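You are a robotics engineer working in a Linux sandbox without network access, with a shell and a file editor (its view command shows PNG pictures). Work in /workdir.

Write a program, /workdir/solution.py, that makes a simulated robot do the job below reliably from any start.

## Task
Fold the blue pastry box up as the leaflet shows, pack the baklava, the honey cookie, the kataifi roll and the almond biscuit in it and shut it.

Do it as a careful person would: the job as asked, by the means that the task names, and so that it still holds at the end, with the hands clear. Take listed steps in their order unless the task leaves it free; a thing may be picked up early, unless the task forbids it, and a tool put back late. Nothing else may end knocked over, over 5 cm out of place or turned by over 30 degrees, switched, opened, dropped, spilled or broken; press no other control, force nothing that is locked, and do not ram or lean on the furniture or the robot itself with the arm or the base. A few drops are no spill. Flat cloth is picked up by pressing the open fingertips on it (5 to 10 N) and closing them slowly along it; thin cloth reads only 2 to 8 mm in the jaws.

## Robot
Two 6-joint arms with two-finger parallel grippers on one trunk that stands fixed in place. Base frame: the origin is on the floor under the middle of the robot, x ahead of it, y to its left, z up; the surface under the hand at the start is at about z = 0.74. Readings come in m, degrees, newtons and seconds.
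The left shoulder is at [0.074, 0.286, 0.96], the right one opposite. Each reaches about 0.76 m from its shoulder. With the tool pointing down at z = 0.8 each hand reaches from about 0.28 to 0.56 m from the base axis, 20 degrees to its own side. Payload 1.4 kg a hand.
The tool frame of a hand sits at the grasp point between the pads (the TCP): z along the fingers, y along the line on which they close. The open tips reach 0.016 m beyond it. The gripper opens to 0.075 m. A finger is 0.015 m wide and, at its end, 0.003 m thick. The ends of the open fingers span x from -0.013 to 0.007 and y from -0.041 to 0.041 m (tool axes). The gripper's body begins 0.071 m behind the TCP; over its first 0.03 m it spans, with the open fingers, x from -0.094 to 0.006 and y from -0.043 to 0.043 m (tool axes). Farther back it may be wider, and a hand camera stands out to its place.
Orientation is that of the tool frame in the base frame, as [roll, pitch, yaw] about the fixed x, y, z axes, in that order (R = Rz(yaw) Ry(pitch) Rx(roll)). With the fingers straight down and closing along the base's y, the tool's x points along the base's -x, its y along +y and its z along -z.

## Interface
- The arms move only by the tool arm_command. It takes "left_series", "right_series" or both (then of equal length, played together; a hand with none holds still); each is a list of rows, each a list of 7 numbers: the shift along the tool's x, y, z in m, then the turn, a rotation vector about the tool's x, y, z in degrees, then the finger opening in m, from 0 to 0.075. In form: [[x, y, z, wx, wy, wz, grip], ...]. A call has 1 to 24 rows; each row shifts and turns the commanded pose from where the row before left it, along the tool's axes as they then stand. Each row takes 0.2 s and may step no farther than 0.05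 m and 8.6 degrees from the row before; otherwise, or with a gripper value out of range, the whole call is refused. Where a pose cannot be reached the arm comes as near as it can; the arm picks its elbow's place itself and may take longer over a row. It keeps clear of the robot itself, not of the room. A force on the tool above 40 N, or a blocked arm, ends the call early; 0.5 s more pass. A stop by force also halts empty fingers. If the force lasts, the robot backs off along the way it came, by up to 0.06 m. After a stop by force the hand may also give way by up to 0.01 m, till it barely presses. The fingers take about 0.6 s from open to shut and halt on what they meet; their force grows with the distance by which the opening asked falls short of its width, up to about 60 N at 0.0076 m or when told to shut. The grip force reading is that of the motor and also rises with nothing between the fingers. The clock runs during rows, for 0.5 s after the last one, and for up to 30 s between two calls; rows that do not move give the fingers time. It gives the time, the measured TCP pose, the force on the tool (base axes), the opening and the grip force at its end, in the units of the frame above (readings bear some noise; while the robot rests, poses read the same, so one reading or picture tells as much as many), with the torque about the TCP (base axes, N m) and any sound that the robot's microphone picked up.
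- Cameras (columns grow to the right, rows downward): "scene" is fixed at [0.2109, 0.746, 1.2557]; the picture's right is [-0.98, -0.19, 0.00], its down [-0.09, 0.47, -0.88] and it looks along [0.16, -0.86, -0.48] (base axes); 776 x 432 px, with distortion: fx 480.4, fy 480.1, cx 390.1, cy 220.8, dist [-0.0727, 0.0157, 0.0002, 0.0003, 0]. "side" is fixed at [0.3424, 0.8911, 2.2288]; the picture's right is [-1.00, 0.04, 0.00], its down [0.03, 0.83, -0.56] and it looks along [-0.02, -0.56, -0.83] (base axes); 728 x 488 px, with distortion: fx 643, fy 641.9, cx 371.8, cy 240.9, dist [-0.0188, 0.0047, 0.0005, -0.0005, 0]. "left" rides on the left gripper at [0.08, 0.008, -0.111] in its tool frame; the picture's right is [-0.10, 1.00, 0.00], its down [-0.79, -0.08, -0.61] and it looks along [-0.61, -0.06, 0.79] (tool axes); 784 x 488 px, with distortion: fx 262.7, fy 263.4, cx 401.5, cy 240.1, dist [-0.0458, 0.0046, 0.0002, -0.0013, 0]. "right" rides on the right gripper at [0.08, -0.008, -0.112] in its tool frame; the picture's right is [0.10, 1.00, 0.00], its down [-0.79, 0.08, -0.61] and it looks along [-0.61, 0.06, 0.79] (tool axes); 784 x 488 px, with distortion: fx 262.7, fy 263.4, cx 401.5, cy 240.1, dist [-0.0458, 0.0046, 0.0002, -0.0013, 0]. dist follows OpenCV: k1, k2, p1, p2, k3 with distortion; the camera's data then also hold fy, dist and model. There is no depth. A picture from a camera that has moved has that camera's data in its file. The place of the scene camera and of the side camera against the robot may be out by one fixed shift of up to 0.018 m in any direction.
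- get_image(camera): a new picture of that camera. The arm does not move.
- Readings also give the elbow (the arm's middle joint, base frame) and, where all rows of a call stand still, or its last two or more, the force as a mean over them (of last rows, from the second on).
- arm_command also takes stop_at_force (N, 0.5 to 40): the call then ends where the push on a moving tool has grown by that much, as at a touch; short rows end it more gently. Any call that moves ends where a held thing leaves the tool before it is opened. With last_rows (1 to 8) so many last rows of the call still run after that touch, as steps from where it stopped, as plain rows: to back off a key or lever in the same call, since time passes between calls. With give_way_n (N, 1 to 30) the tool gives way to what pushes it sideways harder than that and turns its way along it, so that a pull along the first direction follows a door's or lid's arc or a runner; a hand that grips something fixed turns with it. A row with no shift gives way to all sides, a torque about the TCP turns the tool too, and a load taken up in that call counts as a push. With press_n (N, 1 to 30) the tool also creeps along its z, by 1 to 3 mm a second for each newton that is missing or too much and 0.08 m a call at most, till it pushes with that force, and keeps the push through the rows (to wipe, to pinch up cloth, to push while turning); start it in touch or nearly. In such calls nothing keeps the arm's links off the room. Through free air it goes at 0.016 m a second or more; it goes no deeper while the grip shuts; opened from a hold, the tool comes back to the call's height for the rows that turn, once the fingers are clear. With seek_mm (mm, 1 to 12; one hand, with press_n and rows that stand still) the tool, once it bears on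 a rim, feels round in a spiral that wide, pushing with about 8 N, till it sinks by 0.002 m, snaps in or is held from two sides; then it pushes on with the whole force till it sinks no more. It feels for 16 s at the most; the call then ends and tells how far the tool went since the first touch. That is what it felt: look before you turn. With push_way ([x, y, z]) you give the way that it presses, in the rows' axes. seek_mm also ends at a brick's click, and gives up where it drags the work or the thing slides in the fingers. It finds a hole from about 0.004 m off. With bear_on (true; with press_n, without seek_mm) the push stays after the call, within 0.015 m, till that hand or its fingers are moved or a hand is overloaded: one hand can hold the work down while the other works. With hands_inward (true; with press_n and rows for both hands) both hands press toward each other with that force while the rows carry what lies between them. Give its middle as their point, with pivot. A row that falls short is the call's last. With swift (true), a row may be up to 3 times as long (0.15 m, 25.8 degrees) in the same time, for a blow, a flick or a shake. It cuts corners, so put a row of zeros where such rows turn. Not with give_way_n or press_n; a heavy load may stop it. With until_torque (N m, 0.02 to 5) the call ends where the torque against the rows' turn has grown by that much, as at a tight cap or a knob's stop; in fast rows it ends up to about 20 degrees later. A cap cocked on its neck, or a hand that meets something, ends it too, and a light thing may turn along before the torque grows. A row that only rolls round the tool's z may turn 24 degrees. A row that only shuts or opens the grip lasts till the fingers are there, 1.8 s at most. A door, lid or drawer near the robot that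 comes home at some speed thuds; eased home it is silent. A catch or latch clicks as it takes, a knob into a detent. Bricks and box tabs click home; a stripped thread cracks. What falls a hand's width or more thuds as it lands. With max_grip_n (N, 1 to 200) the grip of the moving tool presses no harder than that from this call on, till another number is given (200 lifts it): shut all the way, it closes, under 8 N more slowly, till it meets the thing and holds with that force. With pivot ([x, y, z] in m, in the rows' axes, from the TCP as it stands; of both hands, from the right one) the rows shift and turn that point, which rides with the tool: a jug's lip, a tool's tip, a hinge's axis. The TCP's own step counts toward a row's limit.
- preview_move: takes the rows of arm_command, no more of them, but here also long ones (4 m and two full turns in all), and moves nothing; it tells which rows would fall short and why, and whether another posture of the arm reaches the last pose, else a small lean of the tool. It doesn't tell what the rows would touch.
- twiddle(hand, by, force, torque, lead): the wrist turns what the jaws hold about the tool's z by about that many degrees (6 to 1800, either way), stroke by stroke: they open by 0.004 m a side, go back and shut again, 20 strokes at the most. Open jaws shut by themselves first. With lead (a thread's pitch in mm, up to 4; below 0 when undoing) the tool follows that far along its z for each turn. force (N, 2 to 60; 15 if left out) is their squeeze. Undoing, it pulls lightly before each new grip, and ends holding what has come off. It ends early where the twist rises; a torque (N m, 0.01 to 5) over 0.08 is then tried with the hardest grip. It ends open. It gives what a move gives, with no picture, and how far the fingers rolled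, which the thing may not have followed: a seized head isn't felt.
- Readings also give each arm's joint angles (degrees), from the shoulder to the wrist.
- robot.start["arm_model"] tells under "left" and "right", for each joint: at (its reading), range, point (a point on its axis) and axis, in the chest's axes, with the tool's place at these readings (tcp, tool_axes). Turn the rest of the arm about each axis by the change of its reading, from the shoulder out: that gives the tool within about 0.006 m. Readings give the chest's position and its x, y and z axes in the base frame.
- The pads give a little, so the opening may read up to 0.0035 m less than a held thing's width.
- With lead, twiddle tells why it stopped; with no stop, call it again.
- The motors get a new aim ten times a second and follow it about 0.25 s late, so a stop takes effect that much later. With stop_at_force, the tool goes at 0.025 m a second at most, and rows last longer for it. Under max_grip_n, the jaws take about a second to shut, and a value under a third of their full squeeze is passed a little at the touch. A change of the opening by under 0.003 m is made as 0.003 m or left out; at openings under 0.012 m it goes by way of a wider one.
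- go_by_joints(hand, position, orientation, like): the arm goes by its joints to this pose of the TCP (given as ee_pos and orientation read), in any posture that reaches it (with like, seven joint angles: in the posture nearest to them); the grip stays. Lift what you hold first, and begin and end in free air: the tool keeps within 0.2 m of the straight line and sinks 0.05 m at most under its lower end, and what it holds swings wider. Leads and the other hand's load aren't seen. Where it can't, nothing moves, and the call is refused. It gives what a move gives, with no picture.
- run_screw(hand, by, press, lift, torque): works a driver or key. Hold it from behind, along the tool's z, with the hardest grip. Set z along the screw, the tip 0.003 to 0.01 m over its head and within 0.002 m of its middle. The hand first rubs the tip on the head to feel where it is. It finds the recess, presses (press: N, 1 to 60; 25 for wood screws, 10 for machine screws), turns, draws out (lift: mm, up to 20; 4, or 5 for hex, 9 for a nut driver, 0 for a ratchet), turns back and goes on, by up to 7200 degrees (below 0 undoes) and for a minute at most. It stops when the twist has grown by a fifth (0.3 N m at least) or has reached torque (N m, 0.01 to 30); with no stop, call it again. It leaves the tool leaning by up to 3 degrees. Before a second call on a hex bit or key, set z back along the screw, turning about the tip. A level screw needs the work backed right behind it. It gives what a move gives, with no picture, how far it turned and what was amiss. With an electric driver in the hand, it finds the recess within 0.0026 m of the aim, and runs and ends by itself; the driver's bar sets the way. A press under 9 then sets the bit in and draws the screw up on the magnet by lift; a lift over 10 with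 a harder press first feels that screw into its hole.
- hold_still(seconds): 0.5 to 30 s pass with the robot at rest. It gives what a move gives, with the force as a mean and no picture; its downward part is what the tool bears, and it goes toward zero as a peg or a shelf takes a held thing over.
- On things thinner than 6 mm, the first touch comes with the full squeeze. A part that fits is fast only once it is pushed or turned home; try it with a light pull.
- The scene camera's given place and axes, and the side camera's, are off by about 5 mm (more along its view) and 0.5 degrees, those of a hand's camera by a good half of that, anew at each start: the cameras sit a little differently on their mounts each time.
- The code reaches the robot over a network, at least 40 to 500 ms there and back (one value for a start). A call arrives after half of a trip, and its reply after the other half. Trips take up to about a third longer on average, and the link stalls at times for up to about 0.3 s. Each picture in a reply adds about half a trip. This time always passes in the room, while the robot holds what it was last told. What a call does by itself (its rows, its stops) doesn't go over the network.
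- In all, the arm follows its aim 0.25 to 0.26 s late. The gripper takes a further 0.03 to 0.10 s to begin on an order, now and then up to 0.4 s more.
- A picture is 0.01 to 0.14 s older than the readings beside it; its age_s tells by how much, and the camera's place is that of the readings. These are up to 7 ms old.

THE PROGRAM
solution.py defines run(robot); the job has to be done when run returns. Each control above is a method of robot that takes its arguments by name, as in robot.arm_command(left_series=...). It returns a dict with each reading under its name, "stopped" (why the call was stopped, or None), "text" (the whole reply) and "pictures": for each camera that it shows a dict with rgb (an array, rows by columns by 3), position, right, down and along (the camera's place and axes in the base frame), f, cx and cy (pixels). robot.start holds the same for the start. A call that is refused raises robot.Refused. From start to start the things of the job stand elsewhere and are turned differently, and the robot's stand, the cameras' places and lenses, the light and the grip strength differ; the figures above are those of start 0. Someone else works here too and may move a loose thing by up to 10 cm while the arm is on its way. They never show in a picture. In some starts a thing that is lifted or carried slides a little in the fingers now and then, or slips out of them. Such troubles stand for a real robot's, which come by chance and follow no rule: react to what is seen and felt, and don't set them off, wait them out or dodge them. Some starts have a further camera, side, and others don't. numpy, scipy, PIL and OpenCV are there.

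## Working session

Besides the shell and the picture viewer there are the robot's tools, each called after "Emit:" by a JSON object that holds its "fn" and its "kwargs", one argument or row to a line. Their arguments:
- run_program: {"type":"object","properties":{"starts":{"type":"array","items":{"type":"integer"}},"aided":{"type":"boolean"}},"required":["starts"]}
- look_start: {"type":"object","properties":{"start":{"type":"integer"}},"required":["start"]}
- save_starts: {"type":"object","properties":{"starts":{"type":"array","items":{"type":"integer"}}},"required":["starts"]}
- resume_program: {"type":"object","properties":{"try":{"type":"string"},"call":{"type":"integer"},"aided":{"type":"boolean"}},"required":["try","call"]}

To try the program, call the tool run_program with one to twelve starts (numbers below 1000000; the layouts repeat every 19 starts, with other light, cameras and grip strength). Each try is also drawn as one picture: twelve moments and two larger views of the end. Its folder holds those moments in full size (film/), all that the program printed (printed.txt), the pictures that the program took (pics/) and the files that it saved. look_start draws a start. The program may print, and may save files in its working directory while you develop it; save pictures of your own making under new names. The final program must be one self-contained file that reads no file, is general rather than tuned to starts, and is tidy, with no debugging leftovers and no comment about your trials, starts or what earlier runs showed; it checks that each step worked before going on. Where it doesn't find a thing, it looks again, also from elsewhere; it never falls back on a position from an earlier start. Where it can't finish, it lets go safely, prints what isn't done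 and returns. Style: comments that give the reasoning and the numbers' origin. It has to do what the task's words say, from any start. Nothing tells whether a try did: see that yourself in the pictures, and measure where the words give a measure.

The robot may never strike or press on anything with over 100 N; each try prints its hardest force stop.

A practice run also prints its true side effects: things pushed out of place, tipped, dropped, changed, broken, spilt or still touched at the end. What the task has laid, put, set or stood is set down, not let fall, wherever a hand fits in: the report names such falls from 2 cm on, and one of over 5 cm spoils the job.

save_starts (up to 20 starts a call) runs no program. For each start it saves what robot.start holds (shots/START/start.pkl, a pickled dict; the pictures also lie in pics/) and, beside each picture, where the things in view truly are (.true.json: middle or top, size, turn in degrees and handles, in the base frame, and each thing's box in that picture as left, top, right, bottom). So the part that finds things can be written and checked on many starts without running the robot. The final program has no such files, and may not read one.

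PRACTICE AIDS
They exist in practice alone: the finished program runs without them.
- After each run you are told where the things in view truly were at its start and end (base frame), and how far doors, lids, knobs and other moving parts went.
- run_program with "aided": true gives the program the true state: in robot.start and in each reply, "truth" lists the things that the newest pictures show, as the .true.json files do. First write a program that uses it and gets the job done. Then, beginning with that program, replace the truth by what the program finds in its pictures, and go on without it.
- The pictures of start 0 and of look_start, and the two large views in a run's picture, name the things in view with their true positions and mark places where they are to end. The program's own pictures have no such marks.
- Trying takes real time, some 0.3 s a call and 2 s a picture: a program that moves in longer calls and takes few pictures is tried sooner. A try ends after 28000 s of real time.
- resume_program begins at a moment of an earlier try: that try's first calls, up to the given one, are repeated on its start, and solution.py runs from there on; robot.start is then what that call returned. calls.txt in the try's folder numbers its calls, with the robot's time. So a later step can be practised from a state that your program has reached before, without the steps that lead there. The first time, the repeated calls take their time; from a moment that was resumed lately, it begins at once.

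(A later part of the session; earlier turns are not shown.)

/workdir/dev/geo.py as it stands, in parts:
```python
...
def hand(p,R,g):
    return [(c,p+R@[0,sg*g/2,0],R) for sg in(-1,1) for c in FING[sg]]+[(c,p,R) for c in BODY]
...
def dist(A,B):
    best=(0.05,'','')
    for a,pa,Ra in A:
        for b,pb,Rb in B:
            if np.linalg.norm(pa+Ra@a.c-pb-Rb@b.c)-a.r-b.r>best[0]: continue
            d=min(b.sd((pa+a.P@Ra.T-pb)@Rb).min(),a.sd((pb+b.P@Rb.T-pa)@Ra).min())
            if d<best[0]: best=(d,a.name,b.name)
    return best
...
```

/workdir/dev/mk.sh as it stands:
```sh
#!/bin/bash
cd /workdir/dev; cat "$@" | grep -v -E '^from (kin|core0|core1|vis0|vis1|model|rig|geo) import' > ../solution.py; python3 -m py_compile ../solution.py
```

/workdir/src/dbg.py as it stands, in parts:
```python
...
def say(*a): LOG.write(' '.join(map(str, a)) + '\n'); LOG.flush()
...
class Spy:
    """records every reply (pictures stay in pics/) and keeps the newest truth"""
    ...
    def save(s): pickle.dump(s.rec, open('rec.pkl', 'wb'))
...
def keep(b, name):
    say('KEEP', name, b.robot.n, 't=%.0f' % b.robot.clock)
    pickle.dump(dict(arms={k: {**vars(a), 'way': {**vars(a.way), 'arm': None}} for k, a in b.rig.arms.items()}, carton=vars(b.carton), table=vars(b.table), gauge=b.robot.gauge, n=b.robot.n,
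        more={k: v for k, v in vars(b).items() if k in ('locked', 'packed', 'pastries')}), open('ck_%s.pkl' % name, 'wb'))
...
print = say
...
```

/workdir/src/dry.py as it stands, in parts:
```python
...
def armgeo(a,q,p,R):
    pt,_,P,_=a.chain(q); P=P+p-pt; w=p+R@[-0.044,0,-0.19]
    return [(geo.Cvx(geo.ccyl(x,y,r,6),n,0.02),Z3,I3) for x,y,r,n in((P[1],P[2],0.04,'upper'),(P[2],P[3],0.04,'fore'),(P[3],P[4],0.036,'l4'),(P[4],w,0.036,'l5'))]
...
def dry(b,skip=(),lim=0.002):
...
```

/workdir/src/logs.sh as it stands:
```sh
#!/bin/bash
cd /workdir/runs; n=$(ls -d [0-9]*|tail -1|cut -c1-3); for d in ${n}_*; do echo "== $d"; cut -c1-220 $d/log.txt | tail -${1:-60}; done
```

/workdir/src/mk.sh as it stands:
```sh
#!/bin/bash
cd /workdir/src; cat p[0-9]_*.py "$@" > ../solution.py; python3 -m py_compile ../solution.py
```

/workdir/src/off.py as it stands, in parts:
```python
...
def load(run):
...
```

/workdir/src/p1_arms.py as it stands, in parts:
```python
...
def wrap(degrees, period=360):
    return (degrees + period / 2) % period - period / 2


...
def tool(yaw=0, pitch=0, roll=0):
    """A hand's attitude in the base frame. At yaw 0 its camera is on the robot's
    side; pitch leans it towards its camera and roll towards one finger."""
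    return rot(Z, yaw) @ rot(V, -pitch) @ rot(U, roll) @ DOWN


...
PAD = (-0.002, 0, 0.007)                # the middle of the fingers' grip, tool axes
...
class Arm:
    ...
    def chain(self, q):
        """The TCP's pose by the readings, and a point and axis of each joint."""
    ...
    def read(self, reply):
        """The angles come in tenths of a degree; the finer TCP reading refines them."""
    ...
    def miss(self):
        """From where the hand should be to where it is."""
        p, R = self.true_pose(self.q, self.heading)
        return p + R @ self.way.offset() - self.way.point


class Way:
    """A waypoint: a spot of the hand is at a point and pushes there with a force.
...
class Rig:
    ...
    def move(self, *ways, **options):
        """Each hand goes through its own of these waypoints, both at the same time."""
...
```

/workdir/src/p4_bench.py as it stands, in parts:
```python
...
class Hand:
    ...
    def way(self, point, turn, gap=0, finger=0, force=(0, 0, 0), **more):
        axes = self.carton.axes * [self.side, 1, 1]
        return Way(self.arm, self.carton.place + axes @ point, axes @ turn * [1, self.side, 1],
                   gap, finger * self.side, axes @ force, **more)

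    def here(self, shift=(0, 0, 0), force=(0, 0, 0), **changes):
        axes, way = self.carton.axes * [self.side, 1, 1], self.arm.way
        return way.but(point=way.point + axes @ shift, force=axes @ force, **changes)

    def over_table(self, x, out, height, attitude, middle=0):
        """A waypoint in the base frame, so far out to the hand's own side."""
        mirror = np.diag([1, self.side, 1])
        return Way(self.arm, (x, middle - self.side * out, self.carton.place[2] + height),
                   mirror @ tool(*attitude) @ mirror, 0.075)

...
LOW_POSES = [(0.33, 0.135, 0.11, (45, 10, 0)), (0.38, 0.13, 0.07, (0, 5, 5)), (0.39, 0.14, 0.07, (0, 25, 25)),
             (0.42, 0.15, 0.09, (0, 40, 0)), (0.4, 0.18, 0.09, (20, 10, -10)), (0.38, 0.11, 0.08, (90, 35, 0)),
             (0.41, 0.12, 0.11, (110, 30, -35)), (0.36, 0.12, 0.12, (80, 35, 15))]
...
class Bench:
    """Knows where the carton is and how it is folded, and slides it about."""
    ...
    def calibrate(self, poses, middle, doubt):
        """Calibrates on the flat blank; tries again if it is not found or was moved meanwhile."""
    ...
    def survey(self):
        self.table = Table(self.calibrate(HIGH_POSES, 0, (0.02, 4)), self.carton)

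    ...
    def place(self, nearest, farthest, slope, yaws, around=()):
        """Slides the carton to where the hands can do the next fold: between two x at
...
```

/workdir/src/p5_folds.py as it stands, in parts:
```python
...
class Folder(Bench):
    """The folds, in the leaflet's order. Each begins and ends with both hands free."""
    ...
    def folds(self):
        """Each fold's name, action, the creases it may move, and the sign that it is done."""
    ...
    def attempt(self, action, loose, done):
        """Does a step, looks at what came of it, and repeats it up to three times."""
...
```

Emit:
{"fn": "run_program", "kwargs": {
  "starts": [18],
  "aided": true
}}

```text
start 18: the program ran to its end; ended at 3 s after 10 calls; force stops 0; side effects: none; picture: runs/078_start18/film.png
truly, at the start (base frame, m): blue pastry box middle [0.408, -0.043, 0.741], turned -97.0 degrees; baklava middle [0.404, 0.317, 0.759], turned -5.0 degrees; blue pastry box inside top [0.412, -0.043, 0.742], turned -97.0 degrees; honey cookie middle [0.416, 0.392, 0.759], turned -12.0 degrees; kataifi roll middle [0.54, -0.393, 0.759], turned -2.0 degrees; almond biscuit middle [0.536, -0.318, 0.759], turned 5.0 degrees; blue pastry box right front ear middle [0.316, -0.153, 0.741], turned to -0.0 degrees (shut 90.0, open 0.0); blue pastry box right outer wall middle [0.392, -0.168, 0.741], turned to 0.0 degrees (shut 90.0, open 0.0); blue pastry box front wall middle [0.331, -0.033, 0.741], turned to 0.0 degrees (shut 90.0, open 0.0); blue pastry box right wall top middle [0.388, -0.195, 0.741], turned to 0.0 degrees (shut 90.0, open 0.0); blue pastry box left front ear middle [0.348, 0.088, 0.741], turned to -0.0 degrees (shut 90.0, open 0.0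); blue pastry box right inner wall middle [0.385, -0.221, 0.741], turned to 0.0 degrees (shut 90.0, open 0.0); blue pastry box right back ear middle [0.469, -0.173, 0.741], turned to 0.0 degrees (shut 90.0, open 0.0); blue pastry box left outer wall middle [0.424, 0.082, 0.741], turned to 0.0 degrees (shut 90.0, open 0.0); blue pastry box left wall top middle [0.428, 0.109, 0.741], turned to 0.0 degrees (shut 90.0, open 0.0); blue pastry box back wall middle [0.486, -0.053, 0.741], turned to -0.0 degrees (shut 90.0, open 0.0)
truly, at the end (base frame, m): blue pastry box middle [0.408, -0.043, 0.741], turned -97.0 degrees; baklava middle [0.404, 0.317, 0.759], turned -5.0 degrees; blue pastry box inside top [0.412, -0.043, 0.742], turned -97.0 degrees; honey cookie middle [0.416, 0.392, 0.759], turned -12.0 degrees; kataifi roll middle [0.54, -0.393, 0.759], turned -2.0 degrees; almond biscuit middle [0.536, -0.318, 0.759], turned 5.0 degrees; blue pastry box right wall top middle [0.388, -0.195, 0.741], turned to 0.0 degrees (shut 90.0, open 0.0); blue pastry box right outer wall middle [0.392, -0.168, 0.741], turned to 0.0 degrees (shut 90.0, open 0.0); blue pastry box right inner wall middle [0.385, -0.221, 0.741], turned to 0.0 degrees (shut 90.0, open 0.0); blue pastry box right front ear middle [0.316, -0.153, 0.741], turned to -0.0 degrees (shut 90.0, open 0.0); blue pastry box left inner wall middle [0.431, 0.136, 0.741], turned to 0.0 degrees (shut 90.0, open 0.0); blue pastry box right back ear middle [0.469, -0.173, 0.741], turned to 0.0 degrees (shut 90.0, open 0.0); blue pastry box left front ear middle [0.348, 0.088, 0.741], turned to -0.0 degrees (shut 90.0, open 0.0); blue pastry box left wall top middle [0.428, 0.109, 0.741], turned to 0.0 degrees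 (shut 90.0, open 0.0); blue pastry box left outer wall middle [0.424, 0.082, 0.741], turned to 0.0 degrees (shut 90.0, open 0.0); blue pastry box front wall middle [0.331, -0.033, 0.741], turned to 0.0 degrees (shut 90.0, open 0.0)
truly, parts that move: blue pastry box right front ear turns from 90 (shut) to 0 (open) degrees: -0 at the start, -0 to -0 on the way, -0 at the end; blue pastry box right outer wall turns from 90 (shut) to 0 (open) degrees: 0 at the start, 0 to 0 on the way, 0 at the end; blue pastry box front wall turns from 90 (shut) to 0 (open) degrees: 0 at the start, 0 to 0 on the way, 0 at the end; blue pastry box right wall top turns from 90 (shut) to 0 (open) degrees: 0 at the start, 0 to 0 on the way, 0 at the end; blue pastry box left front ear turns from 90 (shut) to 0 (open) degrees: -0 at the start, -0 to -0 on the way, -0 at the end; blue pastry box right inner wall turns from 90 (shut) to 0 (open) degrees: 0 at the start, 0 to 0 on the way, 0 at the end; blue pastry box right back ear turns from 90 (shut) to 0 (open) degrees: 0 at the start, 0 to 0 on the way, 0 at the end; blue pastry box left outer wall turns from 90 (shut) to 0 (open) degrees: 0 at the start, 0 to 0 on the way, 0 at the end
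```

```bash
cut -c1-400 /workdir/runs/078_start18/log.txt
```

```text
raise_front:1099 41 ('finger-1_3', 'body') every row is in reach
raise_front:1101 21 ('finger-1_3', 'finger-1_3') every row is in reach
sweep:1135 14 ('finger-1_3', 'finger-1_3') every row is in reach
sweep:1137 21 ('finger1_2', 'finger1_3') every row is in reach
stand_front:1161 19 ('finger1_3', 'finger-1_3') every row is in reach
stand_front:1162 23 ('finger1_3', 'finger-1_3') every row is in reach
let_go:1015 17 ('finger1_3', 'finger1_3') every row is in reach
views:851 44 ('finger1_3', 'finger1_3') every row is in reach
fold_wing:1279 45 ('cam', 'body') every row is in reach
```

```bash
cd /workdir/src && cat > x2.py <<'E'
def run(robot):
    spy=Spy(robot); b=Bench(spy); out={}
    for tag,(d,parts,P) in pickle.load(open('/workdir/src/crit.pkl','rb')).items():
        b.move(*[h.over_table(0.36,0.19,0.18,(45,20,0)) for h in b.hands.values()])
        W=lambda a,sh:Way(a,P[a.name][0]+[0,-a.side*sh,0.06],P[a.name][1],P[a.name][2],spot=(0,0,0))
        A=list(b.rig.arms.values())
        try:
            b.move(*[W(a,sh) for a in A for sh in(0.06,0.025)])
            a=A[0]; last=a.told; r=spy.preview_move(right_series=[np.r_[last[1].T@[0,0.005,0],0,0,0,a.way.gap].tolist()]*24); say(tag,'pre',r['text'][:200].replace('\n',' '))
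            for sh in 0.02-0.004*np.arange(12):
                b.move(*[W(a,sh) for a in A]); out[tag]={a.name:(a.told,a.aim,a.way.gap) for a in A}
                if max(np.linalg.norm(a.miss()) for a in A)>0.008: say('  touch'); break
        except Trouble: pass
        say(tag,round(d*1e3),parts,'closer by',round(-2e3*sh)); b.move(*[W(a,0.06) for a in A])
    pickle.dump(out,open('out.pkl','wb'))
E
./mk.sh dbg.py x2.py
```

```text
(no output)
```

Emit:
{"fn": "run_program", "kwargs": {
  "starts": [18],
  "aided": true
}}

```text
start 18: the program ran to its end; ended at 136 s after 144 calls; force stops 0; side effects: none; picture: runs/079_start18/film.png
truly, at the start (base frame, m): blue pastry box middle [0.408, -0.043, 0.741], turned -97.0 degrees; baklava middle [0.404, 0.317, 0.759], turned -5.0 degrees; blue pastry box inside top [0.412, -0.043, 0.742], turned -97.0 degrees; honey cookie middle [0.416, 0.392, 0.759], turned -12.0 degrees; kataifi roll middle [0.54, -0.393, 0.759], turned -2.0 degrees; almond biscuit middle [0.536, -0.318, 0.759], turned 5.0 degrees; blue pastry box right front ear middle [0.316, -0.153, 0.741], turned to -0.0 degrees (shut 90.0, open 0.0); blue pastry box right outer wall middle [0.392, -0.168, 0.741], turned to 0.0 degrees (shut 90.0, open 0.0); blue pastry box front wall middle [0.331, -0.033, 0.741], turned to 0.0 degrees (shut 90.0, open 0.0); blue pastry box right wall top middle [0.388, -0.195, 0.741], turned to 0.0 degrees (shut 90.0, open 0.0); blue pastry box left front ear middle [0.348, 0.088, 0.741], turned to -0.0 degrees (shut 90.0, open 0.0); blue pastry box right inner wall middle [0.385, -0.221, 0.741], turned to 0.0 degrees (shut 90.0, open 0.0); blue pastry box right back ear middle [0.469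, -0.173, 0.741], turned to 0.0 degrees (shut 90.0, open 0.0); blue pastry box left outer wall middle [0.424, 0.082, 0.741], turned to 0.0 degrees (shut 90.0, open 0.0); blue pastry box left wall top middle [0.428, 0.109, 0.741], turned to 0.0 degrees (shut 90.0, open 0.0); blue pastry box back wall middle [0.486, -0.053, 0.741], turned to -0.0 degrees (shut 90.0, open 0.0)
truly, at the end (base frame, m): blue pastry box middle [0.408, -0.043, 0.741], turned -97.0 degrees; baklava middle [0.404, 0.317, 0.759], turned -5.0 degrees; blue pastry box inside top [0.412, -0.043, 0.742], turned -97.0 degrees; honey cookie middle [0.416, 0.392, 0.759], turned -12.0 degrees; kataifi roll middle [0.54, -0.393, 0.759], turned -2.0 degrees; almond biscuit middle [0.536, -0.318, 0.759], turned 5.0 degrees; blue pastry box left front ear middle [0.348, 0.088, 0.741], turned to -0.0 degrees (shut 90.0, open 0.0); blue pastry box left inner wall middle [0.431, 0.136, 0.741], turned to 0.0 degrees (shut 90.0, open 0.0); blue pastry box left wall top middle [0.428, 0.109, 0.741], turned to 0.0 degrees (shut 90.0, open 0.0); blue pastry box left outer wall middle [0.424, 0.082, 0.741], turned to 0.0 degrees (shut 90.0, open 0.0); blue pastry box front wall middle [0.331, -0.033, 0.741], turned to 0.0 degrees (shut 90.0, open 0.0); blue pastry box right outer wall middle [0.392, -0.168, 0.741], turned to 0.0 degrees (shut 90.0, open 0.0); blue pastry box right back ear middle [0.469, -0.173, 0.741], turned to 0.0 degrees (shut 90.0, open 0.0); blue pastry box right wall top middle [0.388, -0.195, 0.741], turned to 0.0 degrees (shut 90.0, open 0.0); blue pastry box right inner wall middle [0.385, -0.221, 0.741], turned to 0.0 degrees (shut 90.0, open 0.0); blue pastry box back wall middle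 [0.486, -0.053, 0.741], turned to -0.0 degrees (shut 90.0, open 0.0)
truly, parts that move: blue pastry box right front ear turns from 90 (shut) to 0 (open) degrees: -0 at the start, -0 to -0 on the way, -0 at the end; blue pastry box right outer wall turns from 90 (shut) to 0 (open) degrees: 0 at the start, 0 to 0 on the way, 0 at the end; blue pastry box front wall turns from 90 (shut) to 0 (open) degrees: 0 at the start, 0 to 0 on the way, 0 at the end; blue pastry box right wall top turns from 90 (shut) to 0 (open) degrees: 0 at the start, 0 to 0 on the way, 0 at the end; blue pastry box left front ear turns from 90 (shut) to 0 (open) degrees: -0 at the start, -0 to -0 on the way, -0 at the end; blue pastry box right inner wall turns from 90 (shut) to 0 (open) degrees: 0 at the start, 0 to 0 on the way, 0 at the end; blue pastry box right back ear turns from 90 (shut) to 0 (open) degrees: 0 at the start, 0 to 0 on the way, 0 at the end; blue pastry box left outer wall turns from 90 (shut) to 0 (open) degrees: 0 at the start, 0 to 0 on the way, 0 at the end
```

```bash
cut -c1-260 /workdir/runs/079_start18/log.txt
```

```text
raise_front:1099 pre every row is in reach
raise_front:1099 41 ('finger-1_3', 'body') closer by 48
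raise_front:1101 pre every row is in reach
raise_front:1101 21 ('finger-1_3', 'finger-1_3') closer by 48
sweep:1135 pre every row is in reach
sweep:1135 14 ('finger-1_3', 'finger-1_3') closer by 48
sweep:1137 pre every row is in reach
sweep:1137 21 ('finger1_2', 'finger1_3') closer by 48
stand_front:1161 pre every row is in reach
stand_front:1161 19 ('finger1_3', 'finger-1_3') closer by 48
stand_front:1162 pre every row is in reach
stand_front:1162 23 ('finger1_3', 'finger-1_3') closer by 48
let_go:1015 pre every row is in reach
let_go:1015 17 ('finger1_3', 'finger1_3') closer by 48
views:851 pre every row is in reach
views:851 44 ('finger1_3', 'finger1_3') closer by 48
fold_wing:1279 pre every row is in reach
fold_wing:1279 45 ('cam', 'body') closer by 48
```

```bash
cd /workdir/src && cat > t9.py <<'E'
exec(open('/workdir/src/dry.py').read())
def parts(P):
    G=[geo.hand(*t,g)+armgeo(a,q,*t) for a,t,q,g in P]
    big=[[x for x in g if not x[0].name.startswith('fing')] for g in G]
    c=[t[0]+t[1]@[-0.044,0,-0.19] for a,t,q,g in P]; c2=[t[0]+t[1]@[-0.044,0,-0.1] for a,t,q,g in P]
    return geo.dist(*G),geo.dist(*big),round(np.linalg.norm(c[0]-c[1]),3),round(np.linalg.norm(c2[0]-c2[1]),3)
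for n in (4,6,13):
    rig,views,spy=load('076_start%d'%n); print(parts([(a,a.chain(a.q)[:2],a.q,0.075) for a in rig.arms.values()]))
for tag,o in pickle.load(open('/workdir/runs/079_start18/out.pkl','rb')).items(): print(tag,parts([(a,*o[a.name]) for a in rig.arms.values()]))
E
python3 t9.py; grep -l "near the other arm" /workdir/runs/*/log.txt | head -20
```

```text
((np.float64(0.03753986474469387), 'finger1_4', 'finger-1_3'), (0.05, '', ''), np.float64(0.167), np.float64(0.184))
((np.float64(0.04242556796870332), 'finger1_3', 'finger-1_4'), (0.05, '', ''), np.float64(0.174), np.float64(0.188))
((np.float64(0.036587609254409945), 'finger1_3', 'finger-1_4'), (0.05, '', ''), np.float64(0.165), np.float64(0.183))
raise_front:1099 ((np.float64(0.03156259866947475), 'finger-1_3', 'body'), (np.float64(0.04485628745364706), 'body', 'body'), np.float64(0.298), np.float64(0.188))
raise_front:1101 ((np.float64(0.004032701595731618), 'finger-1_0', 'finger-1_3'), (np.float64(0.04243989510067889), 'body', 'body'), np.float64(0.283), np.float64(0.175))
sweep:1135 ((np.float64(0.012609867344992878), 'body', 'finger-1_1'), (np.float64(0.02805928165746146), 'body', 'body'), np.float64(0.207), np.float64(0.165))
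sweep:1137 ((np.float64(0.011020101715794543), 'finger1_2', 'body'), (np.float64(0.021446124235633857), 'body', 'body'), np.float64(0.197), np.float64(0.16))
stand_front:1161 ((np.float64(0.003538804617499349), 'finger1_3', 'finger1_1'), (np.float64(0.03366616295747671), 'l4', 'body'), np.float64(0.23), np.float64(0.148))
stand_front:1162 ((np.float64(0.007439086950448921), 'finger1_3', 'finger1_1'), (np.float64(0.03489436960916095), 'l4', 'body'), np.float64(0.236), np.float64(0.154))
let_go:1015 ((np.float64(0.008068187647921277), 'body', 'finger1_0'), (np.float64(0.03641749215269183), 'l4', 'body'), np.float64(0.248), np.float64(0.166))
views:851 ((np.float64(0.0038100707587991074), 'finger1_4', 'finger1_3'), (np.float64(0.012835653339620001), 'body', 'body'), np.float64(0.245), np.float64(0.16))
fold_wing:1279 ((np.float64(0.010015564367269178), 'cam', 'body'), (np.float64(0.010015564367269178), 'cam', 'body'), np.float64(0.173), np.float64(0.186))
```

```bash
cd /workdir/src && cat > x3.py <<'E'
def go(b,first=0,last=99):
    for i,(name,action,loose,done) in enumerate(b.folds()):
        if first<=i<=last: keep(b,str(i)); say('#',name); b.attempt(action,loose,done)
    keep(b,str(min(last,i)+1))
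def run(robot):
    spy=Spy(robot); b=Folder(spy); A=list(b.rig.arms.values())
    try:
        b.survey()
        for names in(('almond biscuit','baklava'),('kataifi roll','honey cookie')):
          for i in(0,1):
            ws=[]
            for a,n in zip(A,names):
                t=spy.truth[n]; yaw=wrap(t['yaw']-a.side*20,180)+a.side*20
                ws.append(Way(a,[*t['centre'][:2],0.81],tool(yaw,35,0),0.06,spot=PAD) if i else Way(a,[min(t['centre'][0],0.52),t['centre'][1],0.87],tool(0,10,0),0.075))
            b.move(*ws); b.views()
        b.move(*[h.here((0,0,0.1)) for h in b.hands.values()])
        b.place(0.30,0.41,0.004,(-5,20))
        b.calibrate(LOW_POSES,b.carton.place[1],(0.006,1.2))
        go(b)
    except Exception: say(traceback.format_exc()[-500:])
    finally: spy.save()
E
./mk.sh dbg.py x3.py
```

```text
(no output)
```

Emit:
{"fn": "run_program", "kwargs": {
  "starts": [18,6,4],
  "aided": true
}}

```text
start 18: the program ran to its end; ended at 139 s after 115 calls; force stops 1, the hardest at 47 N; side effects: none; picture: runs/080_start18/film.png
truly, at the start (base frame, m): blue pastry box middle [0.408, -0.043, 0.741], turned -97.0 degrees; baklava middle [0.404, 0.317, 0.759], turned -5.0 degrees; blue pastry box inside top [0.412, -0.043, 0.742], turned -97.0 degrees; honey cookie middle [0.416, 0.392, 0.759], turned -12.0 degrees; kataifi roll middle [0.54, -0.393, 0.759], turned -2.0 degrees; almond biscuit middle [0.536, -0.318, 0.759], turned 5.0 degrees; blue pastry box right front ear middle [0.316, -0.153, 0.741], turned to -0.0 degrees (shut 90.0, open 0.0); blue pastry box right outer wall middle [0.392, -0.168, 0.741], turned to 0.0 degrees (shut 90.0, open 0.0); blue pastry box front wall middle [0.331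, -0.033, 0.741], turned to 0.0 degrees (shut 90.0, open 0.0); blue pastry box right wall top middle [0.388, -0.195, 0.741], turned to 0.0 degrees (shut 90.0, open 0.0); blue pastry box left front ear middle [0.348, 0.088, 0.741], turned to -0.0 degrees (shut 90.0, open 0.0); blue pastry box right inner wall middle [0.385, -0.221, 0.741], turned to 0.0 degrees (shut 90.0, open 0.0); blue pastry box right back ear middle [0.469, -0.173, 0.741], turned to 0.0 degrees (shut 90.0, open 0.0); blue pastry box left outer wall middle [0.424, 0.082, 0.741], turned to 0.0 degrees (shut 90.0, open 0.0); blue pastry box left wall top middle [0.428, 0.109, 0.741], turned to 0.0 degrees (shut 90.0, open 0.0); blue pastry box back wall middle [0.486, -0.053, 0.741], turned to -0.0 degrees (shut 90.0, open 0.0)
truly, at the end (base frame, m): blue pastry box middle [0.394, 0.002, 0.772], turned -91.0 degrees; baklava middle [0.404, 0.317, 0.759], turned -5.0 degrees; blue pastry box inside top [0.398, 0.002, 0.771], turned -91.0 degrees; honey cookie middle [0.416, 0.392, 0.759], turned -12.0 degrees; kataifi roll middle [0.54, -0.393, 0.759], turned -2.0 degrees; almond biscuit middle [0.536, -0.318, 0.759], turned 5.0 degrees; blue pastry box left front ear middle [0.333, 0.124, 0.818], turned to 0.1 degrees (shut 90.0, open 0.0); blue pastry box right front ear middle [0.33, -0.119, 0.818], turned to 0.0 degrees (shut 90.0, open 0.0); blue pastry box left inner wall middle [0.396, 0.182, 0.773], turned to 0.1 degrees (shut 90.0, open 0.0); blue pastry box right inner wall middle [0.392, -0.178, 0.773], turned to 0.1 degrees (shut 90.0, open 0.0); blue pastry box left wall top middle [0.396, 0.155, 0.773], turned to -0.1 degrees (shut 90.0, open 0.0); blue pastry box right wall top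 middle [0.392, -0.151, 0.773], turned to -0.1 degrees (shut 90.0, open 0.0); blue pastry box left outer wall middle [0.395, 0.128, 0.773], turned to 0.4 degrees (shut 90.0, open 0.0); blue pastry box right outer wall middle [0.392, -0.124, 0.773], turned to 0.6 degrees (shut 90.0, open 0.0); blue pastry box front wall middle [0.33, 0.003, 0.818], turned to 0.1 degrees (shut 90.0, open 0.0); blue pastry box right back ear middle [0.459, -0.117, 0.754], turned to 32.5 degrees (shut 90.0, open 0.0)
truly, parts that move: blue pastry box right front ear turns from 90 (shut) to 0 (open) degrees: -0 at the start, -0 to -0 on the way, 0 at the end; blue pastry box right outer wall turns from 90 (shut) to 0 (open) degrees: 0 at the start, 0 to 0.6 on the way, 0.6 at the end; blue pastry box front wall turns from 90 (shut) to 0 (open) degrees: 0 at the start, 0 to 0.2 on the way, 0.1 at the end; blue pastry box right wall top turns from 90 (shut) to 0 (open) degrees: 0 at the start, -0.1 to 0 on the way, -0.1 at the end; blue pastry box left front ear turns from 90 (shut) to 0 (open) degrees: -0 at the start, -0 to 0.1 on the way, 0.1 at the end; blue pastry box right inner wall turns from 90 (shut) to 0 (open) degrees: 0 at the start, 0 to 0.1 on the way, 0.1 at the end; blue pastry box right back ear turns from 90 (shut) to 0 (open) degrees: 0 at the start, 0 to 59.7 on the way, 32.5 at the end; blue pastry box left outer wall turns from 90 (shut) to 0 (open) degrees: 0 at the start, 0 to 0.4 on the way, 0.4 at the end

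start 6: the program ran to its end; ended at 279 s after 176 calls; force stops 1, the hardest at 44 N; side effects: none; picture: runs/080_start6/film.png
truly, at the start (base frame, m): blue pastry box middle [0.348, 0.141, 0.741], turned 113.0 degrees; baklava middle [0.407, 0.396, 0.759], turned 42.0 degrees; blue pastry box inside top [0.344, 0.14, 0.742], turned 113.0 degrees; honey cookie middle [0.36, 0.456, 0.759], turned 35.0 degrees; kataifi roll middle [0.497, -0.289, 0.759], turned 119.0 degrees; almond biscuit middle [0.434, -0.332, 0.759], turned 126.0 degrees; blue pastry box right front ear middle [0.371, 0.283, 0.741], turned to -0.0 degrees (shut 90.0, open 0.0); blue pastry box right outer wall middle [0.298, 0.257, 0.741], turned to 0.0 degrees (shut 90.0, open 0.0); blue pastry box right wall top middle [0.288, 0.282, 0.741], turned to 0.0 degrees (shut 90.0, open 0.0); blue pastry box right inner wall middle [0.277, 0.307, 0.741], turned to 0.0 degrees (shut 90.0, open 0.0); blue pastry box front wall middle [0.42, 0.172, 0.741], turned to 0.0 degrees (shut 90.0, open 0.0); blue pastry box right back ear middle [0.229, 0.222, 0.741], turned to 0.0 degrees (shut 90.0, open 0.0); blue pastry box back wall middle [0.276, 0.11, 0.741], turned to -0.0 degrees (shut 90.0, open 0.0); oblong sweet dish middle [0.383, 0.426, 0.745], turned 38.0 degrees; blue pastry box right lid wing middle [0.159, 0.181, 0.741], turned to 0.0 degrees (shut 90.0, open 0.0); blue pastry box lid middle [0.205, 0.08, 0.741], turned to -0.0 degrees (shut 90.0, open 0.0)
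truly, at the end (base frame, m): blue pastry box middle [0.396, 0.0, 0.761], turned -90.0 degrees; baklava middle [0.407, 0.396, 0.759], turned 42.0 degrees; blue pastry box inside top [0.4, 0.0, 0.76], turned -90.0 degrees; honey cookie middle [0.36, 0.456, 0.759], turned 35.0 degrees; kataifi roll middle [0.497, -0.289, 0.759], turned 119.0 degrees; almond biscuit middle [0.46, -0.316, 0.759], turned 125.0 degrees; blue pastry box left front ear middle [0.325, 0.121, 0.789], turned to 0.1 degrees (shut 90.0, open 0.0); blue pastry box right front ear middle [0.324, -0.122, 0.789], turned to 0.1 degrees (shut 90.0, open 0.0); blue pastry box left inner wall middle [0.397, 0.18, 0.761], turned to 0.1 degrees (shut 90.0, open 0.0); blue pastry box right inner wall middle [0.396, -0.181, 0.761], turned to 0.0 degrees (shut 90.0, open 0.0); blue pastry box left wall top middle [0.397, 0.153, 0.761], turned to -0.0 degrees (shut 90.0, open 0.0); blue pastry box right wall top middle [0.396, -0.154, 0.761], turned to -0.0 degrees (shut 90.0, open 0.0); blue pastry box left outer wall middle [0.397, 0.126, 0.761], turned to 0.3 degrees (shut 90.0, open 0.0); blue pastry box right outer wall middle [0.396, -0.126, 0.761], turned to 0.3 degrees (shut 90.0, open 0.0); blue pastry box right back ear middle [0.465, -0.119, 0.759], turned to 32.2 degrees (shut 90.0, open 0.0); blue pastry box left back ear middle [0.469, 0.121, 0.747], turned to 0.1 degrees (shut 90.0, open 0.0)
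truly, parts that move: blue pastry box right front ear turns from 90 (shut) to 0 (open) degrees: -0 at the start, -0 to 0.1 on the way, 0.1 at the end; blue pastry box right outer wall turns from 90 (shut) to 0 (open) degrees: 0 at the start, 0 to 0.3 on the way, 0.3 at the end; blue pastry box right wall top turns from 90 (shut) to 0 (open) degrees: 0 at the start, -0.1 to 0 on the way, -0 at the end; blue pastry box right inner wall turns from 90 (shut) to 0 (open) degrees: 0 at the start, 0 to 0.1 on the way, 0 at the end; blue pastry box front wall turns from 90 (shut) to 0 (open) degrees: 0 at the start, 0 to 0.2 on the way, 0.2 at the end; blue pastry box right back ear turns from 90 (shut) to 0 (open) degrees: 0 at the start, 0 to 60 on the way, 32.2 at the end; blue pastry box back wall turns from 90 (shut) to 0 (open) degrees: -0 at the start, -0 to 85.1 on the way, 36.7 at the end; blue pastry box right lid wing turns from 90 (shut) to 0 (open) degrees: 0 at the start, -1 to 0.2 on the way, -1 at the end

start 4: the program ran to its end; ended at 18 s after 25 calls; force stops 0; side effects: none; picture: runs/080_start4/film.png
truly, at the start (base frame, m): blue pastry box middle [0.271, 0.035, 0.741], turned -62.0 degrees; baklava middle [0.423, 0.322, 0.759], turned 22.0 degrees; blue pastry box inside top [0.274, 0.037, 0.742], turned -62.0 degrees; honey cookie middle [0.4, 0.395, 0.759], turned 15.0 degrees; kataifi roll middle [0.283, -0.375, 0.759], turned -153.0 degrees; almond biscuit middle [0.323, -0.439, 0.759], turned -146.0 degrees; blue pastry box left lid wing middle [0.358, 0.207, 0.741], turned to 0.0 degrees (shut 90.0, open 0.0); blue pastry box left back ear middle [0.281, 0.179, 0.741], turned to 0.0 degrees (shut 90.0,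 open 0.0); blue pastry box lid middle [0.408, 0.109, 0.741], turned to -0.0 degrees (shut 90.0, open 0.0); blue pastry box back wall middle [0.34, 0.072, 0.741], turned to -0.0 degrees (shut 90.0, open 0.0); blue pastry box tuck flap middle [0.474, 0.143, 0.741], turned to -0.0 degrees (shut 90.0, open 0.0); blue pastry box left outer wall middle [0.211, 0.146, 0.741], turned to 0.0 degrees (shut 90.0, open 0.0); blue pastry box left wall top middle [0.199, 0.171, 0.741], turned to 0.0 degrees (shut 90.0, open 0.0); blue pastry box right front ear middle [0.26, -0.108, 0.741], turned to -0.0 degrees (shut 90.0, open 0.0); blue pastry box left inner wall middle [0.186, 0.194, 0.741], turned to 0.0 degrees (shut 90.0, open 0.0); oblong sweet dish middle [0.411, 0.358, 0.745], turned 18.0 degrees
truly, at the end (base frame, m): blue pastry box middle [0.271, 0.035, 0.741], turned -62.0 degrees; baklava middle [0.423, 0.322, 0.759], turned 22.0 degrees; blue pastry box inside top [0.274, 0.037, 0.742], turned -62.0 degrees; honey cookie middle [0.4, 0.395, 0.759], turned 15.0 degrees; kataifi roll middle [0.283, -0.375, 0.759], turned -153.0 degrees; almond biscuit middle [0.323, -0.439, 0.759], turned -146.0 degrees; oblong sweet dish middle [0.411, 0.358, 0.745], turned 18.0 degrees; oblong sweet dish middle [0.303, -0.407, 0.745], turned -148.0 degrees; hopper lid middle [0.34, 0.555, 0.754], turned 0.0 degrees; blue pastry box left lid wing middle [0.358, 0.207, 0.741], turned to 0.0 degrees (shut 90.0, open 0.0); blue pastry box left back ear middle [0.281, 0.179, 0.741], turned to 0.0 degrees (shut 90.0, open 0.0); blue pastry box tuck flap middle [0.474, 0.143, 0.741], turned to -0.0 degrees (shut 90.0, open 0.0); white batter hopper middle [0.365, 0.64, 0.768], turned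 0.0 degrees; blue pastry box lid middle [0.408, 0.109, 0.741], turned to -0.0 degrees (shut 90.0, open 0.0); blue pastry box right inner wall middle [0.355, -0.124, 0.741], turned to 0.0 degrees (shut 90.0, open 0.0); blue pastry box right front ear middle [0.26, -0.108, 0.741], turned to -0.0 degrees (shut 90.0, open 0.0)
truly, parts that move: blue pastry box left lid wing turns from 90 (shut) to 0 (open) degrees: 0 at the start, 0 to 0 on the way, 0 at the end; blue pastry box left back ear turns from 90 (shut) to 0 (open) degrees: 0 at the start, 0 to 0 on the way, 0 at the end; blue pastry box lid turns from 90 (shut) to 0 (open) degrees: -0 at the start, -0 to -0 on the way, -0 at the end; blue pastry box back wall turns from 90 (shut) to 0 (open) degrees: -0 at the start, -0 to -0 on the way, -0 at the end; blue pastry box tuck flap turns from 90 (shut) to 0 (open) degrees: -0 at the start, -0 to -0 on the way, -0 at the end; blue pastry box left outer wall turns from 90 (shut) to 0 (open) degrees: 0 at the start, 0 to 0 on the way, 0 at the end; blue pastry box left wall top turns from 90 (shut) to 0 (open) degrees: 0 at the start, 0 to 0 on the way, 0 at the end; blue pastry box right front ear turns from 90 (shut) to 0 (open) degrees: -0 at the start, -0 to -0 on the way, -0 at the end
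```

```bash
/workdir/src/logs.sh 90 | cut -c1-150
```

```text
== 080_start18
 cal 10 [419, -51, 740] -8.3 ([11, -8, 0], np.float64(-1.0))
 slid 5 to [390, 0] 0.0 goal [390, 0, 0]
 look4 37 m856/14 at [405, -14] -4.3 err [1, 0] 0.0  
 cal 26 [403, -15, 739] -4.4 ([11, -8, -1], np.float64(-1.1))
KEEP 0 61 t=53
# raise the back wall
 look2 65 m269/8 at [404, -15] -4.4 err [1, -1] -0.0  
 look2 74 m229/4 at [403, -14] -4.0 err [0, 1] 0.2  ba22/22 rbe31/42
 look2 80 m231/8 at [403, -15] -4.2 err [0, 0] 0.7  ba32/32 rbe30/48
 look2 86 m218/8 at [403, -15] -4.3 err [-1, 0] 0.6  ba40/40 rbe30/46
 look4 95 m765/13 at [406, -16] -4.9 err [0, -1] 0.1  
KEEP 1 95 t=107
# raise the front wall
 slid 2 to [390, 0] 0.0 goal [390, 0, 0]
 look4 104 m768/15 at [394, -5] -1.6 err [0, 0] 0.3  
  STOP 107 stopped in row 4 (right hand): the force on the tool passed its limit at 47 N (the readings are from after the
Trouble: a move was stopped
 NOFIT4 115 m645/125 at [394, -5] -1.6 err [-11, 1] 0.3  
 NOFIT4 115 m150/170 at [394, -5] -1.6 err [-11, 1] 0.3  
 NOFIT4 115 m152/171 at [394, -5] -1.6 err [-11, 1] 0.3  
36, in run
    go(b)
    ~~^^^
  File "solution.py", line 1420, in go
    if first<=i<=last: keep(b,str(i)); say('#',name); b.attempt(action,loose,done)
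                                                      ~~~~~~~~~^^^^^^^^^^^^^^^^^^^
  File "solution.py", line 1334, in attempt
    self.inspect(*loose)
    ~~~~~~~~~~~~^^^^^^^^
  File "solution.py", line 896, in inspect
    raise Trouble('the carton is not where or as it should be')
<run_path>.Trouble: the carton is not where or as it should be

== 080_start4
 cal 10 [265, 43, 740] 29.9 ([-6, 8, 0], np.float64(1.8))
Traceback (most recent call last):
  File "solution.py", line 1432, in run
    b.move(*ws); b.views()
    ~~~~~~^^^^^
  File "solution.py", line 307, in move
    done += self.play(paths, done, count, options)
            ~~~~~~~~~^^^^^^^^^^^^^^^^^^^^^^^^^^^^^
  File "solution.py", line 333, in play
    raise Trouble('an arm fell short')
<run_path>.Trouble: an arm fell short

== 080_start6
 cal 8 [344, 142, 741] -156.5 ([-4, 1, 1], np.float64(0.3))
 slid 31 to [350, 20] -85.0 goal [340, 0, 0]
 NOFIT4 39 m58/115 at [350, 20] -85.0 err [45, -13] 46.5  
 look4 39 m507/6 at [304, 34] -131.0 err [-1, 2] 0.5  
 slid 26 to [350, 10] -60.0 goal [340, 0, 0]
 NOFIT4 49 m14/197 at [350, 10] -60.0 err [63, -27] 46.7  
 look4 49 m581/4 at [287, 38] -106.6 err [0, 1] 0.1  
 slid 21 to [340, 10] -35.0 goal [340, 0, 0]
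 NOFIT4 59 m52/218 at [340, 10] -35.0 err [59, -44] 42.8  
 look4 59 m681/5 at [280, 54] -78.1 err [-1, 1] -0.3  
 slid 18 to [330, 0] -20.0 goal [340, 0, 0]
 NOFIT4 69 m48/202 at [330, 0] -20.0 err [79, -14] 34.9  
 look4 69 m687/5 at [251, 14] -55.1 err [0, 0] -0.1  
 slid 11 to [340, 0] 0.0 goal [340, 0, 0]
 look4 79 m815/9 at [303, 7] -16.6 err [0, 0] -0.1  
 slid 4 to [340, 0] 0.0 goal [340, 0, 0]
 look4 88 m862/13 at [333, 5] -4.1 err [0, 1] -0.3  
 cal 24 [332, 3, 741] -4.2 ([-4, 0, 1], np.float64(-0.0))
KEEP 0 112 t=171
# raise the back wall
 look2 116 m273/9 at [332, 3] -4.2 err [0, 0] 0.0  
 look2 125 m241/6 at [331, 4] -3.9 err [0, 1] 0.4  ba21/22 rbe31/44
 look2 131 m238/6 at [330, 4] -3.8 err [-1, 1] 0.9  ba33/34 rbe30/43
 look2 137 m220/8 at [330, 4] -3.9 err [-1, 1] 0.9  rbe30/46
 look4 146 m797/14 at [335, 2] -4.4 err [0, 0] 0.5  
KEEP 1 146 t=228
# raise the front wall
 slid 6 to [390, 0] 0.0 goal [390, 0, 0]
 look4 156 m827/16 at [373, 0] -1.6 err [0, 0] 0.2  
 slid 2 to [390, 0] 0.0 goal [390, 0, 0]
 look4 165 m788/18 at [388, 0] 0.0 err [0, 0] 0.1  
  STOP 168 stopped in row 4 (right hand): the force on the tool passed its limit at 44 N (the readings are from after the
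Trouble: a move was stopped
 NOFIT4 176 m490/64 at [388, 0] 0.0 err [-4, 0] 0.1  
 NOFIT4 176 m487/64 at [388, 0] 0.0 err [-4, 0] 0.1  
 NOFIT4 176 m490/64 at [388, 0] 0.0 err [-4, 0] 0.1  
36, in run
    go(b)
    ~~^^^
  File "solution.py", line 1420, in go
    if first<=i<=last: keep(b,str(i)); say('#',name); b.attempt(action,loose,done)
                                                      ~~~~~~~~~^^^^^^^^^^^^^^^^^^^
  File "solution.py", line 1334, in attempt
    self.inspect(*loose)
    ~~~~~~~~~~~~^^^^^^^^
  File "solution.py", line 896, in inspect
    raise Trouble('the carton is not where or as it should be')
<run_path>.Trouble: the carton is not where or as it should be
```

```bash
cd /workdir; ls; ls runs | tail -12; wc -l src/*.py; cat src/mk.sh; cat src/logs.sh
```

```text
__pycache__
dev
pics
runs
shots
solution.py
src
start0
util_view.py
v
076_start13
076_start3
076_start4
076_start6
077_start2
077_start4
077_start6
078_start18
079_start18
080_start18
080_start4
080_start6
   80 src/dbg.py
   36 src/dry.py
   21 src/off.py
  345 src/p1_arms.py
  283 src/p2_carton.py
  163 src/p3_survey.py
  168 src/p4_bench.py
  378 src/p5_folds.py
   18 src/t0.py
   14 src/t1.py
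   19 src/t2.py
   19 src/t3.py
   18 src/t4.py
    7 src/t5.py
    3 src/t6.py
    3 src/t7.py
    9 src/t8.py
    9 src/t9.py
   14 src/x1.py
   15 src/x2.py
   21 src/x3.py
 1643 total
#!/bin/bash
cd /workdir/src; cat p[0-9]_*.py "$@" > ../solution.py; python3 -m py_compile ../solution.py
#!/bin/bash
cd /workdir/runs; n=$(ls -d [0-9]*|tail -1|cut -c1-3); for d in ${n}_*; do echo "== $d"; cut -c1-220 $d/log.txt | tail -${1:-60}; done
```

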